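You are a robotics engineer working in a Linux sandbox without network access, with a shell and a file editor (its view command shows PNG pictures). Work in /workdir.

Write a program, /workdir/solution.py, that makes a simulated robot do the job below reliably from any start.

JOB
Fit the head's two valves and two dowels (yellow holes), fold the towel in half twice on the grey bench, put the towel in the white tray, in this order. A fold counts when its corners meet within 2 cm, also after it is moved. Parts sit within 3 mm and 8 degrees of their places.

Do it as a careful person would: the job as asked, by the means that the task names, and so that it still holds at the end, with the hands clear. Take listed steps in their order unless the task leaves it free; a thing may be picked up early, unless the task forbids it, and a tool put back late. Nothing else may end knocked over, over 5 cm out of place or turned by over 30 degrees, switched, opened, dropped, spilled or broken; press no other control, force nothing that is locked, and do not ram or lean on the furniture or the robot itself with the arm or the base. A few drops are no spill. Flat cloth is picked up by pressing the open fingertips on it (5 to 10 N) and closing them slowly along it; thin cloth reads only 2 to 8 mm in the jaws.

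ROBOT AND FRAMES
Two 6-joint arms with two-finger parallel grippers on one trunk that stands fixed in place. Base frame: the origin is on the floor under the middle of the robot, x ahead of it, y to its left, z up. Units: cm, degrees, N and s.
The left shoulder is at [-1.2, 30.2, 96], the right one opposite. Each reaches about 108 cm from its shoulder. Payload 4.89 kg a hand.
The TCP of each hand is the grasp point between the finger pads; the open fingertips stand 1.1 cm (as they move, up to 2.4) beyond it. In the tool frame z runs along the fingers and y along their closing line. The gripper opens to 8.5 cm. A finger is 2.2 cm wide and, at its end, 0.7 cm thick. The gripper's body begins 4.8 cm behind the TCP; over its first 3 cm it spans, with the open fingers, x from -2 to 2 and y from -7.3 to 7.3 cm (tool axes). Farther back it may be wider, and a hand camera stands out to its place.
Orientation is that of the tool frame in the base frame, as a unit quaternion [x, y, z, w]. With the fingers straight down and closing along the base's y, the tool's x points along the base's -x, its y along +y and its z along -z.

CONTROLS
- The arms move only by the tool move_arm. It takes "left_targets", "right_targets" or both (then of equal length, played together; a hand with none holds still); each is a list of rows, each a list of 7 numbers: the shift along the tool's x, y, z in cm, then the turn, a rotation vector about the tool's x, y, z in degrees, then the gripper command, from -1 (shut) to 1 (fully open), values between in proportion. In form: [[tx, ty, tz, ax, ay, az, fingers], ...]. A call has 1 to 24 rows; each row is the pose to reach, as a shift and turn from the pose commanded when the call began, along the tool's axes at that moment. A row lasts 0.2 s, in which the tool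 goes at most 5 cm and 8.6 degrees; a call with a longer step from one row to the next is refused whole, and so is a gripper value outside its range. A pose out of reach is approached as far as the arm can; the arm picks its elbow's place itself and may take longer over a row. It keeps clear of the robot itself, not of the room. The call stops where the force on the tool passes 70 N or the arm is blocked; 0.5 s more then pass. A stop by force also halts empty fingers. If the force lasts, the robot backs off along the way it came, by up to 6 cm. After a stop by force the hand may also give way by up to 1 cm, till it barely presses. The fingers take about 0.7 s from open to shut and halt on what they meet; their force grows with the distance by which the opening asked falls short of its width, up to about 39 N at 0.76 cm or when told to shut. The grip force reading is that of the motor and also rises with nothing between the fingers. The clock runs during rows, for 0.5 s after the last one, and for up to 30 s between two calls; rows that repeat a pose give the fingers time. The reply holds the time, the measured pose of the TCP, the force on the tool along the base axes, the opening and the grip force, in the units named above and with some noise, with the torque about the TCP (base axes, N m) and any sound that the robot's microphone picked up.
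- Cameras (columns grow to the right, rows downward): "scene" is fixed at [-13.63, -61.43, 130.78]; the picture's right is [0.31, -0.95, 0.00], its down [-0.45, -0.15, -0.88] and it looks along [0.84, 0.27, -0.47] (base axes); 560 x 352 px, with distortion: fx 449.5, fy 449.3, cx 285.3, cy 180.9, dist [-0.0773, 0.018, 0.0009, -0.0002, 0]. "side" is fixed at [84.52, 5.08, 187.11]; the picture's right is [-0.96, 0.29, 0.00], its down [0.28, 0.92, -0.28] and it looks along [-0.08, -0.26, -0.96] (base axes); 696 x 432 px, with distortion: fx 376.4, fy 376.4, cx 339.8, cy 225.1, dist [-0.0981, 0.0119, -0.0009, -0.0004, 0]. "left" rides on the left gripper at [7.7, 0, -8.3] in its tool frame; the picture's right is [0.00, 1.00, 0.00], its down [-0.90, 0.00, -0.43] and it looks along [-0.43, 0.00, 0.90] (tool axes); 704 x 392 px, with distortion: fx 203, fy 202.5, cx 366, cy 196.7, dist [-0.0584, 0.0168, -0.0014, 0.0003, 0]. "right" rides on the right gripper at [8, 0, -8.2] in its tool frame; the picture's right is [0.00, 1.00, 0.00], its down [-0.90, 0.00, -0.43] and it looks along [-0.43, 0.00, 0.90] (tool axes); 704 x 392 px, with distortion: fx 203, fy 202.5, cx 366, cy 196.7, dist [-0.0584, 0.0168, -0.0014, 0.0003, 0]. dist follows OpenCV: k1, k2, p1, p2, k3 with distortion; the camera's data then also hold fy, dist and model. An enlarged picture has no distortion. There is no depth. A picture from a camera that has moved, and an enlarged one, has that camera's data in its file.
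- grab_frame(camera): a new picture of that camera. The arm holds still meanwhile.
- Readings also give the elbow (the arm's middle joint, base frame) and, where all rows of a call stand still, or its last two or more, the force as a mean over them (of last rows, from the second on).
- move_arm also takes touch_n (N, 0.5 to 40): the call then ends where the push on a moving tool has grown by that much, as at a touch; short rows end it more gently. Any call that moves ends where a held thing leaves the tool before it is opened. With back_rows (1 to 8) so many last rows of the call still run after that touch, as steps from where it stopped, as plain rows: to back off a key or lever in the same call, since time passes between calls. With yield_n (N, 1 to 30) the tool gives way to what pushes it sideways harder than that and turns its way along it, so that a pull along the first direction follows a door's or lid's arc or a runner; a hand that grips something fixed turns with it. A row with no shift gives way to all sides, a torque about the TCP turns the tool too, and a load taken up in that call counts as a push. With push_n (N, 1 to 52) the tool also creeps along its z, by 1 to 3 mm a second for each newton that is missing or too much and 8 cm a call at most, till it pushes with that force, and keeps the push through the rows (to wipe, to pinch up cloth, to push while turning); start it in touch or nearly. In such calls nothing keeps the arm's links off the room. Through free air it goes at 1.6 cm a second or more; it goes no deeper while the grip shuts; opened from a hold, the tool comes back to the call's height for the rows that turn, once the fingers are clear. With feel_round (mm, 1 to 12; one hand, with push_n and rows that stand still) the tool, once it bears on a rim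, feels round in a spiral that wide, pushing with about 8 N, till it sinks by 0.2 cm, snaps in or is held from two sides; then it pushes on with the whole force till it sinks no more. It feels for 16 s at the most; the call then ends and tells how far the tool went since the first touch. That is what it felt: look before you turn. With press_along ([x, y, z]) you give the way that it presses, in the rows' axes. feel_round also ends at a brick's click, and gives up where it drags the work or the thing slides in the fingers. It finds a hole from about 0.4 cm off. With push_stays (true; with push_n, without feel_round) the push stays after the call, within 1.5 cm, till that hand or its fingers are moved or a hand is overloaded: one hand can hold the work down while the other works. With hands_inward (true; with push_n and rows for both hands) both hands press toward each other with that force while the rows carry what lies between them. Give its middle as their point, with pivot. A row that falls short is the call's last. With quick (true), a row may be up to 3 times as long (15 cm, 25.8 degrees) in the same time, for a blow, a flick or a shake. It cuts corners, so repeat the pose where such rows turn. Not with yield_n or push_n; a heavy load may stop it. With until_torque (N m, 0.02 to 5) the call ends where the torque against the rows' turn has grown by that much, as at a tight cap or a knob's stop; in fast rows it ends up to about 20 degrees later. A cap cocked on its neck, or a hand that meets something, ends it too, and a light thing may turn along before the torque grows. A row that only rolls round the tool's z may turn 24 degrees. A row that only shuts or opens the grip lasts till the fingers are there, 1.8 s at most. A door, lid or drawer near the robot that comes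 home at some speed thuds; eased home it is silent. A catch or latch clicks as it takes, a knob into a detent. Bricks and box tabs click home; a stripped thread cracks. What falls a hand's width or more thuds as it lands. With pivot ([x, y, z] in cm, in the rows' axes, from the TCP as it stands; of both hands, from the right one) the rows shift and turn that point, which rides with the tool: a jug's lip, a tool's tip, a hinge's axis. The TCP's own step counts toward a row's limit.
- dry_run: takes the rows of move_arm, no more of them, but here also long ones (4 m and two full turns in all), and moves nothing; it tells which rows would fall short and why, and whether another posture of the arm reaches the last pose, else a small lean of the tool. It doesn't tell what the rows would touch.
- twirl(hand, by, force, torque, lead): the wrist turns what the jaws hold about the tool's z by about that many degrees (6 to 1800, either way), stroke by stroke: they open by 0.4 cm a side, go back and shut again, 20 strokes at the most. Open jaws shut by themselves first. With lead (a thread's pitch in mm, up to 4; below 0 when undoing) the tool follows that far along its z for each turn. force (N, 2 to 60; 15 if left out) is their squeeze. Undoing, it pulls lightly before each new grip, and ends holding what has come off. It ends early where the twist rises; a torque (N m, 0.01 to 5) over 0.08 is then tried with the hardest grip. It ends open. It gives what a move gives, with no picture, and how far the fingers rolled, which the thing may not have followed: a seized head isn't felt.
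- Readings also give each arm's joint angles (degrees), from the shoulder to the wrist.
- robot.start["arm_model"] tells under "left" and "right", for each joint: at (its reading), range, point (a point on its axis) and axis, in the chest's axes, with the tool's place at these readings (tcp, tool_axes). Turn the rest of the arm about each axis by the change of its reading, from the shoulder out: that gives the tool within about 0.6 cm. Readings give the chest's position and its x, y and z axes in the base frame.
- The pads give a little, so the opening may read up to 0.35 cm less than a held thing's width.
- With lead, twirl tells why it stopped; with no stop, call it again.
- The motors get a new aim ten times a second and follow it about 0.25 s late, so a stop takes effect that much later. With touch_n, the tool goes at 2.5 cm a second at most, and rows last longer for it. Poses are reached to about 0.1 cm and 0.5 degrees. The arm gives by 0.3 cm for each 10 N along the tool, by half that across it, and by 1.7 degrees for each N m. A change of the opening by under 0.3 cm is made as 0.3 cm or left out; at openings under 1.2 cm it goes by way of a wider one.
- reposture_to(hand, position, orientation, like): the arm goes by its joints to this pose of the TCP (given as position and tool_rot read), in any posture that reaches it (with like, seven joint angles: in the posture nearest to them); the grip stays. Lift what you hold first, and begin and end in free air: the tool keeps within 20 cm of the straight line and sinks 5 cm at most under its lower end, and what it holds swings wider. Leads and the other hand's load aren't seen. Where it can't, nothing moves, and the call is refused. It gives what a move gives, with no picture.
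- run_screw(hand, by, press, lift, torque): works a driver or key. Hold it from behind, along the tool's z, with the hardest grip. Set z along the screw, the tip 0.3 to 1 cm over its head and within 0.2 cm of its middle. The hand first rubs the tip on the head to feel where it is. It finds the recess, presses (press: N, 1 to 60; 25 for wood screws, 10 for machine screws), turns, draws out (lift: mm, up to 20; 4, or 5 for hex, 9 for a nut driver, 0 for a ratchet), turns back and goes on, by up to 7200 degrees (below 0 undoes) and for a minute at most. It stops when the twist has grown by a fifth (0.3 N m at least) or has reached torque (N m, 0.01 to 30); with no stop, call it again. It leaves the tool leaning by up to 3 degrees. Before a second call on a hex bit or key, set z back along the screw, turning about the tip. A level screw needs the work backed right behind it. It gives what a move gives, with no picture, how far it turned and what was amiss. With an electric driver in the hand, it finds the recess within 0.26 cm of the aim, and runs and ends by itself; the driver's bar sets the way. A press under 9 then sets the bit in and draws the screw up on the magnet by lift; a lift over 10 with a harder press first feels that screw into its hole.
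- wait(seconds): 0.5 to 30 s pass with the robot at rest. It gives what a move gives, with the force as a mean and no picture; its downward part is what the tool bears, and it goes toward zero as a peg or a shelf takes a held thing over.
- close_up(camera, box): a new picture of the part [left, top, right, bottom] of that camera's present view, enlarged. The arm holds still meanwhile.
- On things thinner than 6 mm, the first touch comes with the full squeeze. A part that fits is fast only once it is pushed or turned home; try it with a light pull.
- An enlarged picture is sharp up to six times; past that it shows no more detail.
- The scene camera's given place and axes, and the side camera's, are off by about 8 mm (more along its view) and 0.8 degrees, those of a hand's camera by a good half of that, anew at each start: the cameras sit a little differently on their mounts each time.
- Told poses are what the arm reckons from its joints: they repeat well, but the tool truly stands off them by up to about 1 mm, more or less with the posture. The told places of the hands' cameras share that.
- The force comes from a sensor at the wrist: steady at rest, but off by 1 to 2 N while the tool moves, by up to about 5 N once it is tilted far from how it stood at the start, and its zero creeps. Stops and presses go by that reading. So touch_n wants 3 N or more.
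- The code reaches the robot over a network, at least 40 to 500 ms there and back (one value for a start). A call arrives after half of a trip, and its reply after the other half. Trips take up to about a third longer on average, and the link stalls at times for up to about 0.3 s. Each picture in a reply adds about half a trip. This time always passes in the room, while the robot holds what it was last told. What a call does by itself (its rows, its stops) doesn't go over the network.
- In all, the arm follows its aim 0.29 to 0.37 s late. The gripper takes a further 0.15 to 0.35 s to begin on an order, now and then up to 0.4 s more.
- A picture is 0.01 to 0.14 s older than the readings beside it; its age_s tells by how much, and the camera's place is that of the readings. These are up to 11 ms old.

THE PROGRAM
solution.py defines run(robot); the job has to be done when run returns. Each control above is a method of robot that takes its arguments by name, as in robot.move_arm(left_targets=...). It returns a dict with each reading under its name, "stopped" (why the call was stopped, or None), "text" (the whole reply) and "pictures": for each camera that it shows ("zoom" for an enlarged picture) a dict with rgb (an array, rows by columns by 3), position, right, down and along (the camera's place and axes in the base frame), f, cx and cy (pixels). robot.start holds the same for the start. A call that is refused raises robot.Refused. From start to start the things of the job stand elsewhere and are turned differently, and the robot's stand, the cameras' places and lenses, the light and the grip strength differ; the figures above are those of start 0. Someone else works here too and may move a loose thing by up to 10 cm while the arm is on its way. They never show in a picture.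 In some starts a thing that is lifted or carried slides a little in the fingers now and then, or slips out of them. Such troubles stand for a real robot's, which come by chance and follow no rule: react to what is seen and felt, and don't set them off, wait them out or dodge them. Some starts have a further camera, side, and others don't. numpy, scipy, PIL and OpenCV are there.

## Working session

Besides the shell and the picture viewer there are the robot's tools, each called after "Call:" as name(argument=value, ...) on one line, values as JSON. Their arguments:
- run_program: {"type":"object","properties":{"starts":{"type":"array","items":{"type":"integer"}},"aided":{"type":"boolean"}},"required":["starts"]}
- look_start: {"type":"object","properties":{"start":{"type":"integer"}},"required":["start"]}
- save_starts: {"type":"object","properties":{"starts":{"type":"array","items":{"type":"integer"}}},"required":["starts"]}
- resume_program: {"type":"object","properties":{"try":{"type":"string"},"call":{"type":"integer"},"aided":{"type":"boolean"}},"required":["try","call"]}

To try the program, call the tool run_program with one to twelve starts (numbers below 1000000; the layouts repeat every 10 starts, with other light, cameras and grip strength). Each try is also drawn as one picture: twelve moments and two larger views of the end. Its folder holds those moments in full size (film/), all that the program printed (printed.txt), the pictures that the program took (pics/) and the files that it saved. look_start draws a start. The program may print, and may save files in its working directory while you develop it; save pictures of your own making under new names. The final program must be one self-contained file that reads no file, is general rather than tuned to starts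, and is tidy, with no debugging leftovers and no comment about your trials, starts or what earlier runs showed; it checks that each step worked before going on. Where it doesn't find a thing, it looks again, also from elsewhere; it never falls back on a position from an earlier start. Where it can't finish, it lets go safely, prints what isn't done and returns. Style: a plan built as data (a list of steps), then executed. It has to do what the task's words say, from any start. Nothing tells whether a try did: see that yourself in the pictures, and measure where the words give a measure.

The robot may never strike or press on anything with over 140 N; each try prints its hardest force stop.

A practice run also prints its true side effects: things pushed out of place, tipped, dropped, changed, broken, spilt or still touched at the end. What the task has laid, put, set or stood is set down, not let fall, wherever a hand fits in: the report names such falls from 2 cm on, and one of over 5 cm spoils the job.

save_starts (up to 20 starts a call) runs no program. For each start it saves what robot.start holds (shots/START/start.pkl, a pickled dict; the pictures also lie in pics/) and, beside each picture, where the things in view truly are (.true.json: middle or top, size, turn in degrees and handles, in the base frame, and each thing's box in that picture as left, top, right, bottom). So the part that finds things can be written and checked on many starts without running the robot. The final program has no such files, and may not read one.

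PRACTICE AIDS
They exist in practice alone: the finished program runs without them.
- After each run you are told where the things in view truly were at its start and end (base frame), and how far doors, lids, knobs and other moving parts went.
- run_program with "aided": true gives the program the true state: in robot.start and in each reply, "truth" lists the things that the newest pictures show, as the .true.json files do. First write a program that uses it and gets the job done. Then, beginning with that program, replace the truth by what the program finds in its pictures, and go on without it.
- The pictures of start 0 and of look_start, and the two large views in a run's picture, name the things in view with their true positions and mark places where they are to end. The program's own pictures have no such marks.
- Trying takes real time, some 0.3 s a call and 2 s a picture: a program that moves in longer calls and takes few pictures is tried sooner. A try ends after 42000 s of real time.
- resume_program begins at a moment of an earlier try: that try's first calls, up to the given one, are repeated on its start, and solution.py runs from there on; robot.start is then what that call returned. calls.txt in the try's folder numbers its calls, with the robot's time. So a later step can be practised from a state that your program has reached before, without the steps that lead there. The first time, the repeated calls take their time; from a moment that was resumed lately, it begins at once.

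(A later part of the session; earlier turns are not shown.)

```bash
cd /workdir && ls && ls dev src && cat build.sh && wc src/*.py
```

```text
__pycache__
build.sh
dev
pics
runs
shots
solution.py
src
start0
dev:
base0.py
cal0.py
cal015.pkl
common.py
d23.py
dbg.py
e1.py
e10.py
e11.py
e12.py
e13.py
e14.py
e15.py
e16.py
e17.py
e18.py
e19.py
e2.py
e20.py
e21.py
e3.py
e4.py
e5.py
e6.py
e7.py
e8.py
e9.py
ed.py
lib.py
model0.py
mont.py
parts.pkl
pk.py
room0.py
show.py
sum.sh
truths.py

src:
10_geometry.py
20_arm.py
30_view.py
40_rig.py
50_head.py
52_boxes.py
54_parts.py
56_scene.py
60_fitting.py
#!/bin/sh
# build.sh        -> final program;  build.sh eN -> experiment with hooks
cd /workdir
if [ -z "$1" ]; then cat src/*.py > solution.py; else cat src/*.py dev/dbg.py dev/common.py dev/$1.py > solution.py; fi
python3 -m py_compile solution.py
  110   389  3242 src/10_geometry.py
  134   808  6118 src/20_arm.py
   74   412  3434 src/30_view.py
  215  1319 11527 src/40_rig.py
  124   680  5677 src/50_head.py
   79   425  3489 src/52_boxes.py
  148   986  7917 src/54_parts.py
  121   718  6325 src/56_scene.py
  333  1908 15549 src/60_fitting.py
 1338  7645 63278 total
```

```bash
cd /workdir && cat src/00*.py src/10_geometry.py src/20_arm.py src/30_view.py 2>/dev/null
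```

```text
"""Fits two valves and two dowels into a cylinder head, folds a towel twice and lays it in a tray.

Units are cm, degrees and N. A pose is [x, y, z, lean_x, lean_y, yaw]: the place of the shut
fingertips, how far the fingers point from straight down toward +x and +y, and their roll.
"""
import functools
import itertools
from collections import namedtuple

import cv2
import numpy as np
from scipy import ndimage
from scipy.optimize import least_squares, minimize
from scipy.spatial.transform import Rotation

# ---------------------------------------------------------------- geometry

LEFT, RIGHT = "left", "right"
UP = np.array([0.0, 0.0, 1.0])
FINGERS_DOWN = np.diag([-1.0, 1.0, -1.0])
TIP = 2.4
FULL_OPENING = 8.53


class Setback(Exception):
    """A step did not work out."""


def unit(v):
    v = np.asarray(v, float)
    return v / max(np.linalg.norm(v), 1e-9)


def length(v):
    return float(np.linalg.norm(v))


def cross(a, b):
    return np.array([a[1] * b[2] - a[2] * b[1], a[2] * b[0] - a[0] * b[2], a[0] * b[1] - a[1] * b[0]])


def wrap(angle):
    return (angle + 180.0) % 360.0 - 180.0


def bearing(v):
    return float(np.degrees(np.arctan2(v[1], v[0])))


def heading(angle):
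    return np.array([np.cos(np.radians(angle)), np.sin(np.radians(angle)), 0.0])


def turn(rotation_vector):
    return cv2.Rodrigues(np.radians(np.asarray(rotation_vector, float)))[0]


def turn_of(matrix):
    return Rotation.from_matrix(matrix).as_rotvec(degrees=True)


def angle_between(a, b):
    return float(np.degrees(np.arctan2(length(cross(a, b)), np.dot(a, b))))


def at_height(points, z):
    points = np.asarray(points, float)[..., :2]
    return np.concatenate([points, np.full(points.shape[:-1] + (1,), float(z))], axis=-1)


def make_pose(place, lean=(0.0, 0.0), yaw=0.0):
    return np.array([*place, *lean[:2], yaw], float)


def shifted(pose, shift):
    return np.r_[pose[:3] + shift, pose[3:]]


def axes_of(pose):
    return turn([pose[4], -pose[3], 0.0]) @ turn([0.0, 0.0, pose[5]]) @ FINGERS_DOWN


def pose_from(place, axes):
    along = axes[:, 2]
    lean = unit(along[:2]) * np.degrees(np.arctan2(length(along[:2]), -along[2]))
    upright = turn([-lean[1], lean[0], 0.0]) @ axes
    return make_pose(place, lean, bearing(-upright[:, 0]))


def between(start, end, step, angle):
    """The poses after start up to end, at most step cm and angle degrees apart."""
    change = end - start
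    count = max(length(change[:3]) / step, 1.1 * length(change[3:]) / angle, 1.0)
    return np.linspace(start, end, int(np.ceil(count)) + 1)[1:]


def climb(score, start, steps, rounds=200):
    """The values near start at which the score is highest, and that score."""
    start, steps = np.asarray(start, float), np.asarray(steps, float)
    simplex = np.vstack([np.zeros(len(start)), np.eye(len(start))])
    fit = minimize(lambda v: -score(start + v * steps), simplex[0], method="Nelder-Mead",
                   options={"initial_simplex": simplex, "xatol": 0.03, "fatol": np.inf, "maxfev": rounds})
    return start + fit.x * steps, -fit.fun


def tip_retreat(opening):
    """How far the fingertips stand behind their shut place at this opening."""
    return 5.7 - np.sqrt(5.7 ** 2 - (opening / 2 - 0.6) ** 2)


# ---------------------------------------------------------------- arms and clearance

class Box:
    """An upright box that the arms keep clear of."""

    def __init__(self, middle, size, yaw=0.0):
        self.middle, self.half = np.asarray(middle, float), np.asarray(size, float) / 2
        self.yaw, self.axes = yaw, turn([0.0, 0.0, yaw])

    @classmethod
    def spanning(cls, low, high):
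        return cls(np.add(low, high) / 2, np.subtract(high, low))

    def corners(self, margin=0.0):
        signs = np.array(list(itertools.product((-1, 1), repeat=3)))
        return self.middle + (signs * (self.half + margin)) @ self.axes.T

    def edges(self, eye):
        """For each edge of the top, points on it and its direction."""
        corners = self.corners()[[1, 3, 7, 5]]
        return [(np.linspace(a, b, 22)[2:-2], unit(b - a)) for a, b in zip(corners, np.roll(corners, -1, axis=0))]

    def distance(self, points):
        beyond = np.abs((points - self.middle) @ self.axes) - self.half
        return np.linalg.norm(np.maximum(beyond, 0), axis=-1) + np.minimum(beyond.max(axis=-1), 0)


class Tray(Box):
    """A box that is open at the top."""

    WALL, FLOOR = 0.6, 0.4

    def distance(self, points):
        hollow = Box(self.middle + (50 + self.FLOOR) * UP, 2 * (self.half + [-self.WALL, -self.WALL, 50]), self.yaw)
        return np.maximum(super().distance(points), -hollow.distance(points))


@functools.cache
def hand_spheres(opening):
    """Spheres (x, y, z, radius) that cover the hand, in tool axes from the shut fingertips."""
    end, gap = -tip_retreat(opening), opening / 2
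    spheres = [(0, 0, z, 4.6) for z in (-14, -17, -20, -23)] + [(0, 0, -28, 5.8)]
    spheres += [(-4.2, 0, -11.8, 2.6), (-4.2, 0, -13.8, 2.6), (8.2, 0.7, -12.4, 2.8), (8.2, -0.7, -12.4, 2.8)]
    for side in (-1, 1):
        spheres += [(x, side * (gap + 0.35), end - 0.35, 0.4) for x in (-0.75, 0, 0.75)]
        spheres += [(x, side * (gap + 0.65), end - z, 0.7) for x in (-0.5, 0.5) for z in (1.4, 2.4, 3.4)]
        spheres += [(x * width, side * (gap + y), end - z, 0.7) for x in (-1, 0, 1)
                    for width, y, z in ((1.4, 0.75, 4.45), (0.7, 1.6, 4.7), (0.85, 2.5, 5.1))]
        joint = np.array([0, side * (gap + 2.1), end - 6.5, 1.75])
        knuckle = np.array([0, side * (5.4 + 0.1 * opening), -9.3 - 0.2 * opening, 1.9])
        spheres += [*np.linspace(joint, knuckle, 4), (0, side * 1.5, -9.5, 2.7)]
    return np.array(spheres, float)


class Arm:
    """Kinematics of one arm in its elbow-up, wrist-down posture."""

    def __init__(self, model, chest):
        points, axes = np.array(model["point"]), np.array(model["axis"])
        self.base = points[0] + chest
        self.offset = (points[5] - points[0]) @ axes[1]
        self.forearm_offset = (points[4] - points[0]) @ axes[1]
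        self.upper = length(cross(points[3] - points[1], axes[1]))
        self.fore = length(points[4] - points[3])
        self.wrist = abs((points[6] - points[5]) @ axes[5])
        self.hand = abs((np.array(model["tcp"]) - points[5]) @ axes[6]) + TIP
        self.load = np.zeros((0, 4))

    def solve(self, pose):
        """Spheres that cover the arm's links, the roll of the last joint and the arm's bearing."""
        axes = axes_of(pose)
        centre = pose[:3] - self.hand * axes[:, 2] - self.base
        radius = length(centre[:2])
        if radius < 25:
            return None
        aim = bearing(centre) - np.degrees(np.arcsin(self.offset / radius))
        out, side = heading(aim), heading(aim + 90)
        link = cross(side, axes[:, 2])
        if length(link) < 0.35:
            return None
        link = unit(link)
        wrist = centre + self.wrist * link - self.offset * side
        span = length(wrist)
        if not 25 < span < self.upper + self.fore - 1.0:
            return None
        along = (self.upper ** 2 - self.fore ** 2 + span ** 2) / (2 * span)
        elbow = along * wrist / span + np.sqrt(self.upper ** 2 - along ** 2) * cross(wrist / span, side)
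        if link @ out > 0.5:
            return None
        inward = np.sign(self.offset) * side
        spheres = [(*(p + self.forearm_offset * side), 5.0) for p in np.linspace(elbow, wrist, 8)]
        spheres += [(*(wrist - 0.5 * inward), 5.1), (*(wrist + 7 * inward), 5.0), (*elbow, 8.0)]
        spheres += [(*(centre + k * link), 5.3) for k in (5.0, self.wrist + 1.5)]
        spheres = np.array(spheres) + [*self.base, 0.0]
        roll = np.degrees(np.arctan2(link @ axes[:, 1], link @ axes[:, 0]))
        return spheres, roll, aim

    def unwound(self, pose):
        """The same pose, with the yaw that lies within the last joint's range."""
        solved = self.solve(pose)
        if solved is None:
            return pose
        near = solved[1] + solved[2]
        return np.r_[pose[:5], near + wrap(pose[5] - near)]

    def spheres(self, pose, opening):
        """Spheres that cover the hand, its load and the arm, or None where the pose is out of reach."""
        solved = self.solve(pose)
        if solved is None or abs(solved[1]) > 168 or abs(pose[5] - solved[1] - solved[2]) > 120:
            return None
        hand = np.vstack([hand_spheres(round(opening, 1)), self.load])
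        hand[:, :3] = pose[:3] + hand[:, :3] @ axes_of(pose).T
        return np.vstack([hand, solved[0]])

    def clearance(self, pose, opening, obstacles):
        """The least room to spare, of which parts far from the fingertips need more."""
        spheres = self.spheres(pose, opening)
        if spheres is None:
            return -100.0
        radii = spheres[:, 3] + np.minimum(0.025 * np.linalg.norm(spheres[:, :3] - pose[:3], axis=1), 0.6)
        return min(float((thing.distance(spheres[:, :3]) - radii).min()) for thing in obstacles)


class Spheres:
    """An obstacle that is made up of spheres."""

    def __init__(self, spheres):
        self.spheres = np.asarray(spheres, float)

    def distance(self, points):
        apart = np.linalg.norm(points[..., None, :] - self.spheres[:, :3], axis=-1)
        return (apart - self.spheres[:, 3]).min(axis=-1)


# ---------------------------------------------------------------- pictures

class View:
    """A picture with its camera; mount is the camera's shift and turn from its told place."""

    def __init__(self, picture, mount=np.zeros(6), hidden=()):
        self.picture, self.hidden = picture, hidden
        self.rgb = np.asarray(picture["rgb"])
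        left, _, right = np.linalg.svd(np.array([picture[k] for k in ("right", "down", "along")]).T)
        self.place = np.asarray(picture["position"]) + left @ right @ mount[:3]
        self.axes = left @ right @ turn(mount[3:])
        self.focal = np.array([picture["f"], picture.get("fy") or picture["f"]])
        self.centre = np.array([picture["cx"], picture["cy"]])
        self.dist = np.zeros(5) if picture.get("dist") is None else np.asarray(picture["dist"], float)

    def project(self, points):
        local = (np.asarray(points, float) - self.place) @ self.axes
        depth = np.maximum(local[..., 2], 1e-3)
        x, y = np.clip(local[..., 0] / depth, -9, 9), np.clip(local[..., 1] / depth, -9, 9)
        k1, k2, p1, p2, k3 = self.dist
        r2 = x * x + y * y
        radial = 1 + r2 * (k1 + r2 * (k2 + r2 * k3))
        bent = [x * radial + 2 * p1 * x * y + p2 * (r2 + 2 * x * x),
                y * radial + p1 * (r2 + 2 * y * y) + 2 * p2 * x * y]
        return np.stack(bent, axis=-1) * self.focal + self.centre

    def rays(self, pixels):
        plain = (np.asarray(pixels, float).reshape(-1, 1, 2) - self.centre) / self.focal
        plain = cv2.undistortPoints(plain, np.eye(3), self.dist)[:, 0]
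        return at_height(plain, 1.0) @ self.axes.T

    def on_level(self, pixels, z):
        rays = self.rays(pixels)
        return self.place + rays * ((z - self.place[2]) / rays[:, 2:])

    def sample(self, image, points):
        """The image's values where the points show; zero outside of it."""
        pixels = self.project(points).astype(np.float32)
        grid = pixels.reshape(-1, pixels.shape[-2], 2)
        values = cv2.remap(image, grid[..., 0], grid[..., 1], cv2.INTER_LINEAR)
        return values.reshape(pixels.shape[:-1] + image.shape[2:])

    def smooth(self, sigma):
        return cv2.GaussianBlur(self.rgb.astype(np.float32), (0, 0), sigma)

    def open_part(self):
        """An image that is 1 where the robot is not in the way."""
        mask = np.ones(self.rgb.shape[:2], np.float32)
        for corners in self.hidden:
            if ((corners - self.place) @ self.axes[:, 2]).min() > 0.3:
                pixels = np.clip(self.project(corners), -5000, 5000).astype(np.int32)
                cv2.fillConvexPoly(mask, cv2.convexHull(pixels), 0.0)
        return mask


class Chart:
    """A level grid of places, rows along x and columns along y, with scale cells per cm."""

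    def __init__(self, low, high, scale):
        self.low, self.scale = np.asarray(low[:2], float), scale
        xs, ys = (np.arange(low[k], high[k], 1 / scale) for k in (0, 1))
        self.places = np.stack(np.meshgrid(xs, ys, indexing="ij"), axis=-1)

    def draw(self, view, image, z):
        return view.sample(image, at_height(self.places, z))

    def place(self, cells):
        """The places of cells that are given as (column, row)."""
        return self.low + np.asarray(cells, float)[..., ::-1] / self.scale

    def cell(self, places):
        return ((np.asarray(places, float)[..., :2] - self.low) * self.scale)[..., ::-1]
```

```bash
cd /workdir && cat src/40_rig.py src/52_boxes.py
```

```text
# ---------------------------------------------------------------- the robot

def finger_outlines(opening):
    """Corner sets, in tool axes from the shut fingertips, of what a hand's camera sees of it."""
    end, gap = -tip_retreat(opening), opening / 2
    parts = [list(itertools.product((-2.2, 2.2), (-4.2, 4.2), (-7.0, -9.5)))]
    for side in (-1, 1):
        pad = [(gap - 0.15, end + 0.2), (gap + 0.9, end + 0.2), (gap + 1.5, end - 0.6),
               (gap + 1.6, end - 4.2), (gap - 0.15, end - 4.2)]
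        links = [(gap - 0.2, end - 3.7), (gap + 3.3, end - 4.2), (7.3, -9.0), (0.8, -9.0)]
        parts.append([(x, side * y, z) for x in (-1.3, 1.3) for y, z in pad])
        parts.append([(x, side * y, z) for x in (-2.1, 2.1) for y, z in links])
    return [np.array(part, float) for part in parts]


class Rig:
    """The robot's controls in terms of poses in the base frame."""

    def __init__(self, robot):
        self.robot, self.state = robot, robot.start
        chest = np.array(robot.start["chest position"], float)
        self.arms = {hand: Arm(robot.start["arm_model"][hand], chest) for hand in (LEFT, RIGHT)}
        self.asked = {hand: self.opening(hand) for hand in self.arms}
        self.mounts = {hand: np.zeros(6) for hand in self.arms}
        self.obstacles = {}

    def call(self, control, **arguments):
        reply = getattr(self.robot, control)(**arguments)
        if "left_position" in reply and "right_position" in reply:
            self.state = reply
        return reply

    def tool(self, hand):
        axes = Rotation.from_quat(self.state[hand + "_tool_rot"]).as_matrix()
        return np.array(self.state[hand + "_position"], float), axes

    def pose(self, hand):
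        tcp, axes = self.tool(hand)
        return self.arms[hand].unwound(pose_from(tcp + TIP * axes[:, 2], axes))

    def opening(self, hand):
        return float(self.state[hand + "_opening"])

    def force(self, hand):
        return np.array(self.state[hand + "_contact_force"], float)

    def row(self, hand, pose, opening):
        tcp, axes = self.tool(hand)
        goal = axes_of(pose)
        shift = axes.T @ (pose[:3] - TIP * goal[:, 2] - tcp)
        fingers = np.clip(2 * opening / FULL_OPENING - 1, -1, 1)
        return [round(float(v), 4) for v in (*shift, *turn_of(axes.T @ goal), fingers)]

    def play(self, paths, openings=None, **options):
        """Runs through one pose a row, for one hand or both. Tells why it stopped early, or None."""
        count = len(next(iter(paths.values())))
        calls = -(-count // 22)
        for part in np.array_split(np.arange(count), calls):
            targets = {}
            for hand, path in paths.items():
                widths = (openings or {}).get(hand, [self.asked[hand]] * count)
                targets[hand + "_targets"] = [self.row(hand, path[k], widths[k]) for k in part]
                self.asked[hand] = widths[part[-1]]
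            reply = self.call("move_arm", **targets, **options)
            stopped = reply["stopped"] or next((key for key in reply if "out of reach" in key), None)
            if stopped:
                return stopped
        return None

    def move(self, hand, *poses, step=4.0, angle=8.0, opening=None, **options):
        """Goes straight from pose to pose."""
        if opening is not None:
            self.asked[hand] = opening
        stations = [self.pose(hand)] + [self.arms[hand].unwound(pose) for pose in poses]
        path = np.vstack([between(a, b, step, angle) for a, b in zip(stations, stations[1:])])
        return self.play({hand: path}, **options)

    def move_both(self, goals, step=3.0, angle=8.0, **options):
        """Takes the hands through their lists of poses in step with each other."""
        paths = {hand: [self.pose(hand)] for hand in goals}
        for poses in zip(*goals.values()):
            ends = {hand: self.arms[hand].unwound(pose) for hand, pose in zip(goals, poses)}
            count = max(len(between(paths[hand][-1], ends[hand], step, angle)) for hand in goals)
            for hand, path in paths.items():
                path.extend(np.linspace(path[-1], ends[hand], count + 1)[1:])
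        return self.play({hand: path[1:] for hand, path in paths.items()}, **options)

    def shift(self, hand, by, **options):
        return self.move(hand, shifted(self.pose(hand), np.asarray(by, float)), **options)

    def grip(self, hand, opening, rows=1, **options):
        """Sets the opening in so many even steps and tells what it then reads."""
        widths = [*np.linspace(self.opening(hand), opening, rows + 1)[1:], opening]
        self.play({hand: [self.pose(hand)] * len(widths)}, {hand: widths}, **options)
        return self.opening(hand)

    def stand(self, hand, rows, **options):
        return self.play({hand: [self.pose(hand)] * rows}, **options)

    def surroundings(self, hand, without=()):
        """All that this hand and its arm keep clear of, the other arm included."""
        things = [thing for name, thing in self.obstacles.items() if name not in without]
        other = LEFT if hand == RIGHT else RIGHT
        spheres = self.arms[other].spheres(self.pose(other), self.opening(other))
        if spheres is not None and other not in without:
            things.append(Spheres(spheres + [0, 0, 0, 0.5]))
        return things

    def clearance(self, hand, pose, opening, without=()):
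        arm = self.arms[hand]
        return arm.clearance(arm.unwound(pose), opening, self.surroundings(hand, without))

    def route(self, hand, goal, opening):
        """The shortest of some simple ways to the goal that keeps clear of everything."""
        arm, things = self.arms[hand], self.surroundings(hand)
        start, goal = self.pose(hand), arm.unwound(goal)
        margins = [min(arm.clearance(pose, opening, things) - 0.2, 2.0) for pose in (start, goal)]
        if margins[1] < -0.2:
            raise Setback(f"the {hand} hand has no room at {np.round(goal[:3])}")

        def is_clear(a, b):
            for pose in between(a, b, 2.0, 6.0):
                needed = min(2.0, *(margin + 0.1 * length(pose[:2] - end[:2])
                                    for margin, end in zip(margins, (start, goal))))
                if arm.clearance(pose, opening, things) < needed:
                    return False
            return True

        def withdrawn(pose, rise, inward=0.0, leaning=1.0):
            hub = np.array([62.0, arm.base[1] if hand == RIGHT else 5.0, pose[2]])
            return make_pose(pose[:3] + rise * UP + inward * (hub - pose[:3]), leaning * pose[3:5], pose[5])

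        ways = [[goal]]
        for manner in itertools.product((0, 5, 12, 22), (0.0, 0.25, 0.6, 1.0), (1.0, 0.0)):
            first, last = withdrawn(start, *manner), withdrawn(goal, *manner)
            ways += [[first, goal], [last, goal], [(first + last) / 2, goal], [first, last, goal]]
            ways.append([withdrawn(start, manner[0]), first, last, withdrawn(goal, manner[0]), goal])
        ways.sort(key=lambda way: sum(length(b[:3] - a[:3]) + 1 for a, b in zip([start] + way, way)))
        for way in ways:
            if all(is_clear(a, b) for a, b in zip([start] + way, way)):
                return way
        raise Setback(f"the {hand} hand has no clear way to {np.round(goal[:3])}")

    def travel(self, hand, goal, opening=None, **options):
        """Goes to a pose through free air."""
        widest = max(self.opening(hand), opening or 0.0)
        stopped = self.move(hand, *self.route(hand, goal, widest), opening=opening, **options)
        if stopped or length(self.pose(hand)[:3] - goal[:3]) > 1.0:
            raise Setback(f"the {hand} hand did not arrive ({stopped or 'out of reach'})")

    def view(self, camera, picture):
        hidden = []
        cube = np.array(list(itertools.product((-0.85, 0.85), repeat=3)))
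        for hand, arm in self.arms.items():
            pose, opening = self.pose(hand), self.opening(hand)
            spheres = arm.spheres(pose, opening)
            if hand == camera:
                hidden += [pose[:3] + part @ axes_of(pose).T for part in finger_outlines(opening)]
            elif spheres is not None:
                hidden += [sphere[:3] + sphere[3] * cube for sphere in spheres]
        return View(picture, self.mounts.get(camera, np.zeros(6)), hidden)

    def look(self, camera):
        return self.view(camera, self.call("grab_frame", camera=camera)["pictures"][camera])

    def lens(self, hand, pose):
        """The view, without a new picture, that a hand's camera has at a pose."""
        start, picture = self.robot.start, dict(self.robot.start["pictures"][hand])
        axes = axes_of(pose)
        change = axes @ Rotation.from_quat(start[hand + "_tool_rot"]).as_matrix().T
        offset = np.subtract(picture["position"], start[hand + "_position"])
        picture.update({k: change @ picture[k] for k in ("right", "down", "along")})
        picture["position"] = pose[:3] - TIP * axes[:, 2] + change @ offset
        return View(picture, self.mounts[hand])

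    def zoom(self, hand, place, radius):
        """An enlarged picture of what lies within the radius of a place."""
        lens = self.lens(hand, self.pose(hand))
        pixels = lens.project(place + radius * np.vstack([lens.axes.T, -lens.axes.T]))
        size = np.array(lens.rgb.shape[1::-1])
        low = np.clip(pixels.min(axis=0), 0, size - 40)
        high = np.clip(pixels.max(axis=0), low + 40, size)
        reply = self.call("close_up", camera=hand, box=[int(v) for v in (*low, *high)])
        return self.view(hand, reply["pictures"]["zoom"])

    def facing(self, hand, place, distance, lean, yaw, off_axis=(0.0, 0.0)):
        """The pose at which a hand's camera has the place at this distance and off its axis."""
        lens = self.lens(hand, make_pose((0, 0, 0), lean, yaw))
        return make_pose(place - lens.place - distance * lens.axes @ unit([*off_axis, 1.0]), lean, yaw)

    def inspect(self, hand, points, distance, wish, unlike=(), rise=0.25):
        """An enlarged picture of the points, from where they are in sight along about the wished way."""
        place = points.mean(axis=0)
        choices = []
        for lean_x, lean_y, yaw in itertools.product(range(-15, 46, 10), range(-35, 36, 10), range(-120, 121, 30)):
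            pose = self.facing(hand, place, distance, (lean_x, lean_y), yaw, (0.0, -rise))
            eye = self.lens(hand, pose).place
            way = unit(place - eye)
            sight = points[:, None] - np.arange(1.5, 13, 0.8)[:, None] * way
            hidden = np.any([thing.distance(sight) < 0.1 for thing in self.obstacles.values()
                             if isinstance(thing, Box)], axis=(0, 2)).mean()
            alike = sum(max(0.0, 0.5 - length(way - unit(place - view.place))) for view in unlike)
            effort = 0.002 * length(pose[3:] - self.pose(hand)[3:])
            choices.append((length(way - unit(wish)) + 2 * hidden + 2 * alike + effort, pose))
        self.travel(hand, self.first_free(hand, choices, self.opening(hand), 1.2))
        return self.zoom(hand, place, np.linalg.norm(points - place, axis=1).max() + 1.5)

    def first_free(self, hand, choices, opening, room):
        """Of pairs of cost and pose, the cheapest pose that has this much room."""
        for _, pose in sorted(choices, key=lambda choice: choice[0]):
            if self.clearance(hand, pose, opening) > room:
                return pose
        raise Setback(f"the {hand} hand has no room")


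# ---------------------------------------------------------------- finding the block and the tray

BENCH_LOW, BENCH_HIGH = np.array([57.4, -74.5]), np.array([109.6, 16.8])
BLOCK_SIZE, TRAY_SIZE = (14.0, 5.0, 3.6), (28.0, 21.5, 2.8)


def warmth(view):
    """How much redder than the picture's greys each pixel is: wood is warm, the towel is cold."""
    image = view.smooth(0.7) + 3
    ratio = np.log(image[..., 0] / image[..., 2])
    greys = ratio[(np.abs(ratio) < 0.3) & (image[..., 1] > 25)]
    return ratio - np.float32(np.percentile(greys, 30) if len(greys) else 0)


def woodness(view):
    return np.clip((warmth(view) - 0.42) / 0.12, -1, 1) * view.open_part()


def blueness(view):
    return np.clip((-warmth(view) - 0.3) / 0.1, -1, 1) * view.open_part()


def whiteness(view):
    shade, free = np.log(view.smooth(0.7).min(axis=2) + 3), view.open_part()
    chart = Chart(BENCH_LOW, BENCH_HIGH, 1)
    on_bench = chart.draw(view, shade, BENCH)[chart.draw(view, free * (np.abs(warmth(view)) < 0.4), BENCH) > 0.99]
    if len(on_bench) < 50:
        return 0 * free
    return np.clip((shade - np.float32(np.percentile(on_bench, 45)) - 0.25) / 0.1, -1, 1) * free


def find_box(views, likeness, size):
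    """The box of this size on the bench whose outline best encloses what looks like it, or None."""
    marks = [likeness(view) for view in views]
    chart = Chart(BENCH_LOW - 3, BENCH_HIGH - [0, 10], 3)
    drawn = np.array([chart.draw(view, mark, BENCH + size[2]) for view, mark in zip(views, marks)])
    agreed = (drawn.sum(axis=0) > 0.3 * np.abs(drawn).sum(axis=0) + 0.1).astype(np.uint8)
    lines = outlines(cv2.morphologyEx(agreed, cv2.MORPH_OPEN, np.ones((7, 7), np.uint8)))
    if not lines or cv2.contourArea(lines[0]) < 0.3 * size[0] * size[1] * chart.scale ** 2:
        return None
    middle, _, yaw = cv2.minAreaRect(chart.place(lines[0]).astype(np.float32))
    sums = [np.cumsum(np.pad(mark, 1), axis=1) for mark in marks]

    def box(values):
        return Box((*values[:2], BENCH + size[2] / 2), size, values[2])

    def enclosed(values):
        total = 0.0
        for view, running in zip(views, sums):
            hull = cv2.convexHull(view.project(box(values).corners()).astype(np.float32))[:, 0] + [0.5, 1]
            line = np.vstack([np.linspace(a, b, 40) for a, b in zip(hull, np.roll(hull, -1, axis=0))])
            along = ndimage.map_coordinates(running, ((line[1:] + line[:-1]) / 2).T[::-1], order=1, mode="nearest")
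            total += along @ np.diff(line[:, 1])
        return total

    fits = [climb(enclosed, (*middle, yaw + quarter), (0.6, 0.6, 3.0)) for quarter in (0, 90)]
    return box(max(fits, key=lambda fit: fit[1])[0])


def find_tray(views):
    tray = find_box(views, whiteness, TRAY_SIZE)
    for blur in (0.4, 0.15) if tray else ():
        tray, _ = Edges(views, tray.middle, blur, None).fit(
            lambda values: Tray((*values[:2], BENCH + TRAY_SIZE[2] / 2), TRAY_SIZE, values[2]),
            (*tray.middle[:2], tray.yaw), (2 * blur, 2 * blur, 4 * blur))
    return tray


def find_heap(views):
    """A box round all that is blue."""
    chart = Chart(BENCH_LOW, BENCH_HIGH, 2)
    votes = sum(chart.draw(view, blueness(view), BENCH + 1) for view in views)
    lines = outlines(votes > 0.5)
    if not lines:
        raise Setback("the towel is not to be seen")
    middle, size, yaw = cv2.minAreaRect(chart.place(lines[0]).astype(np.float32))
    return Box((*middle, BENCH + 2.0), (*size, 4.0), yaw)
```

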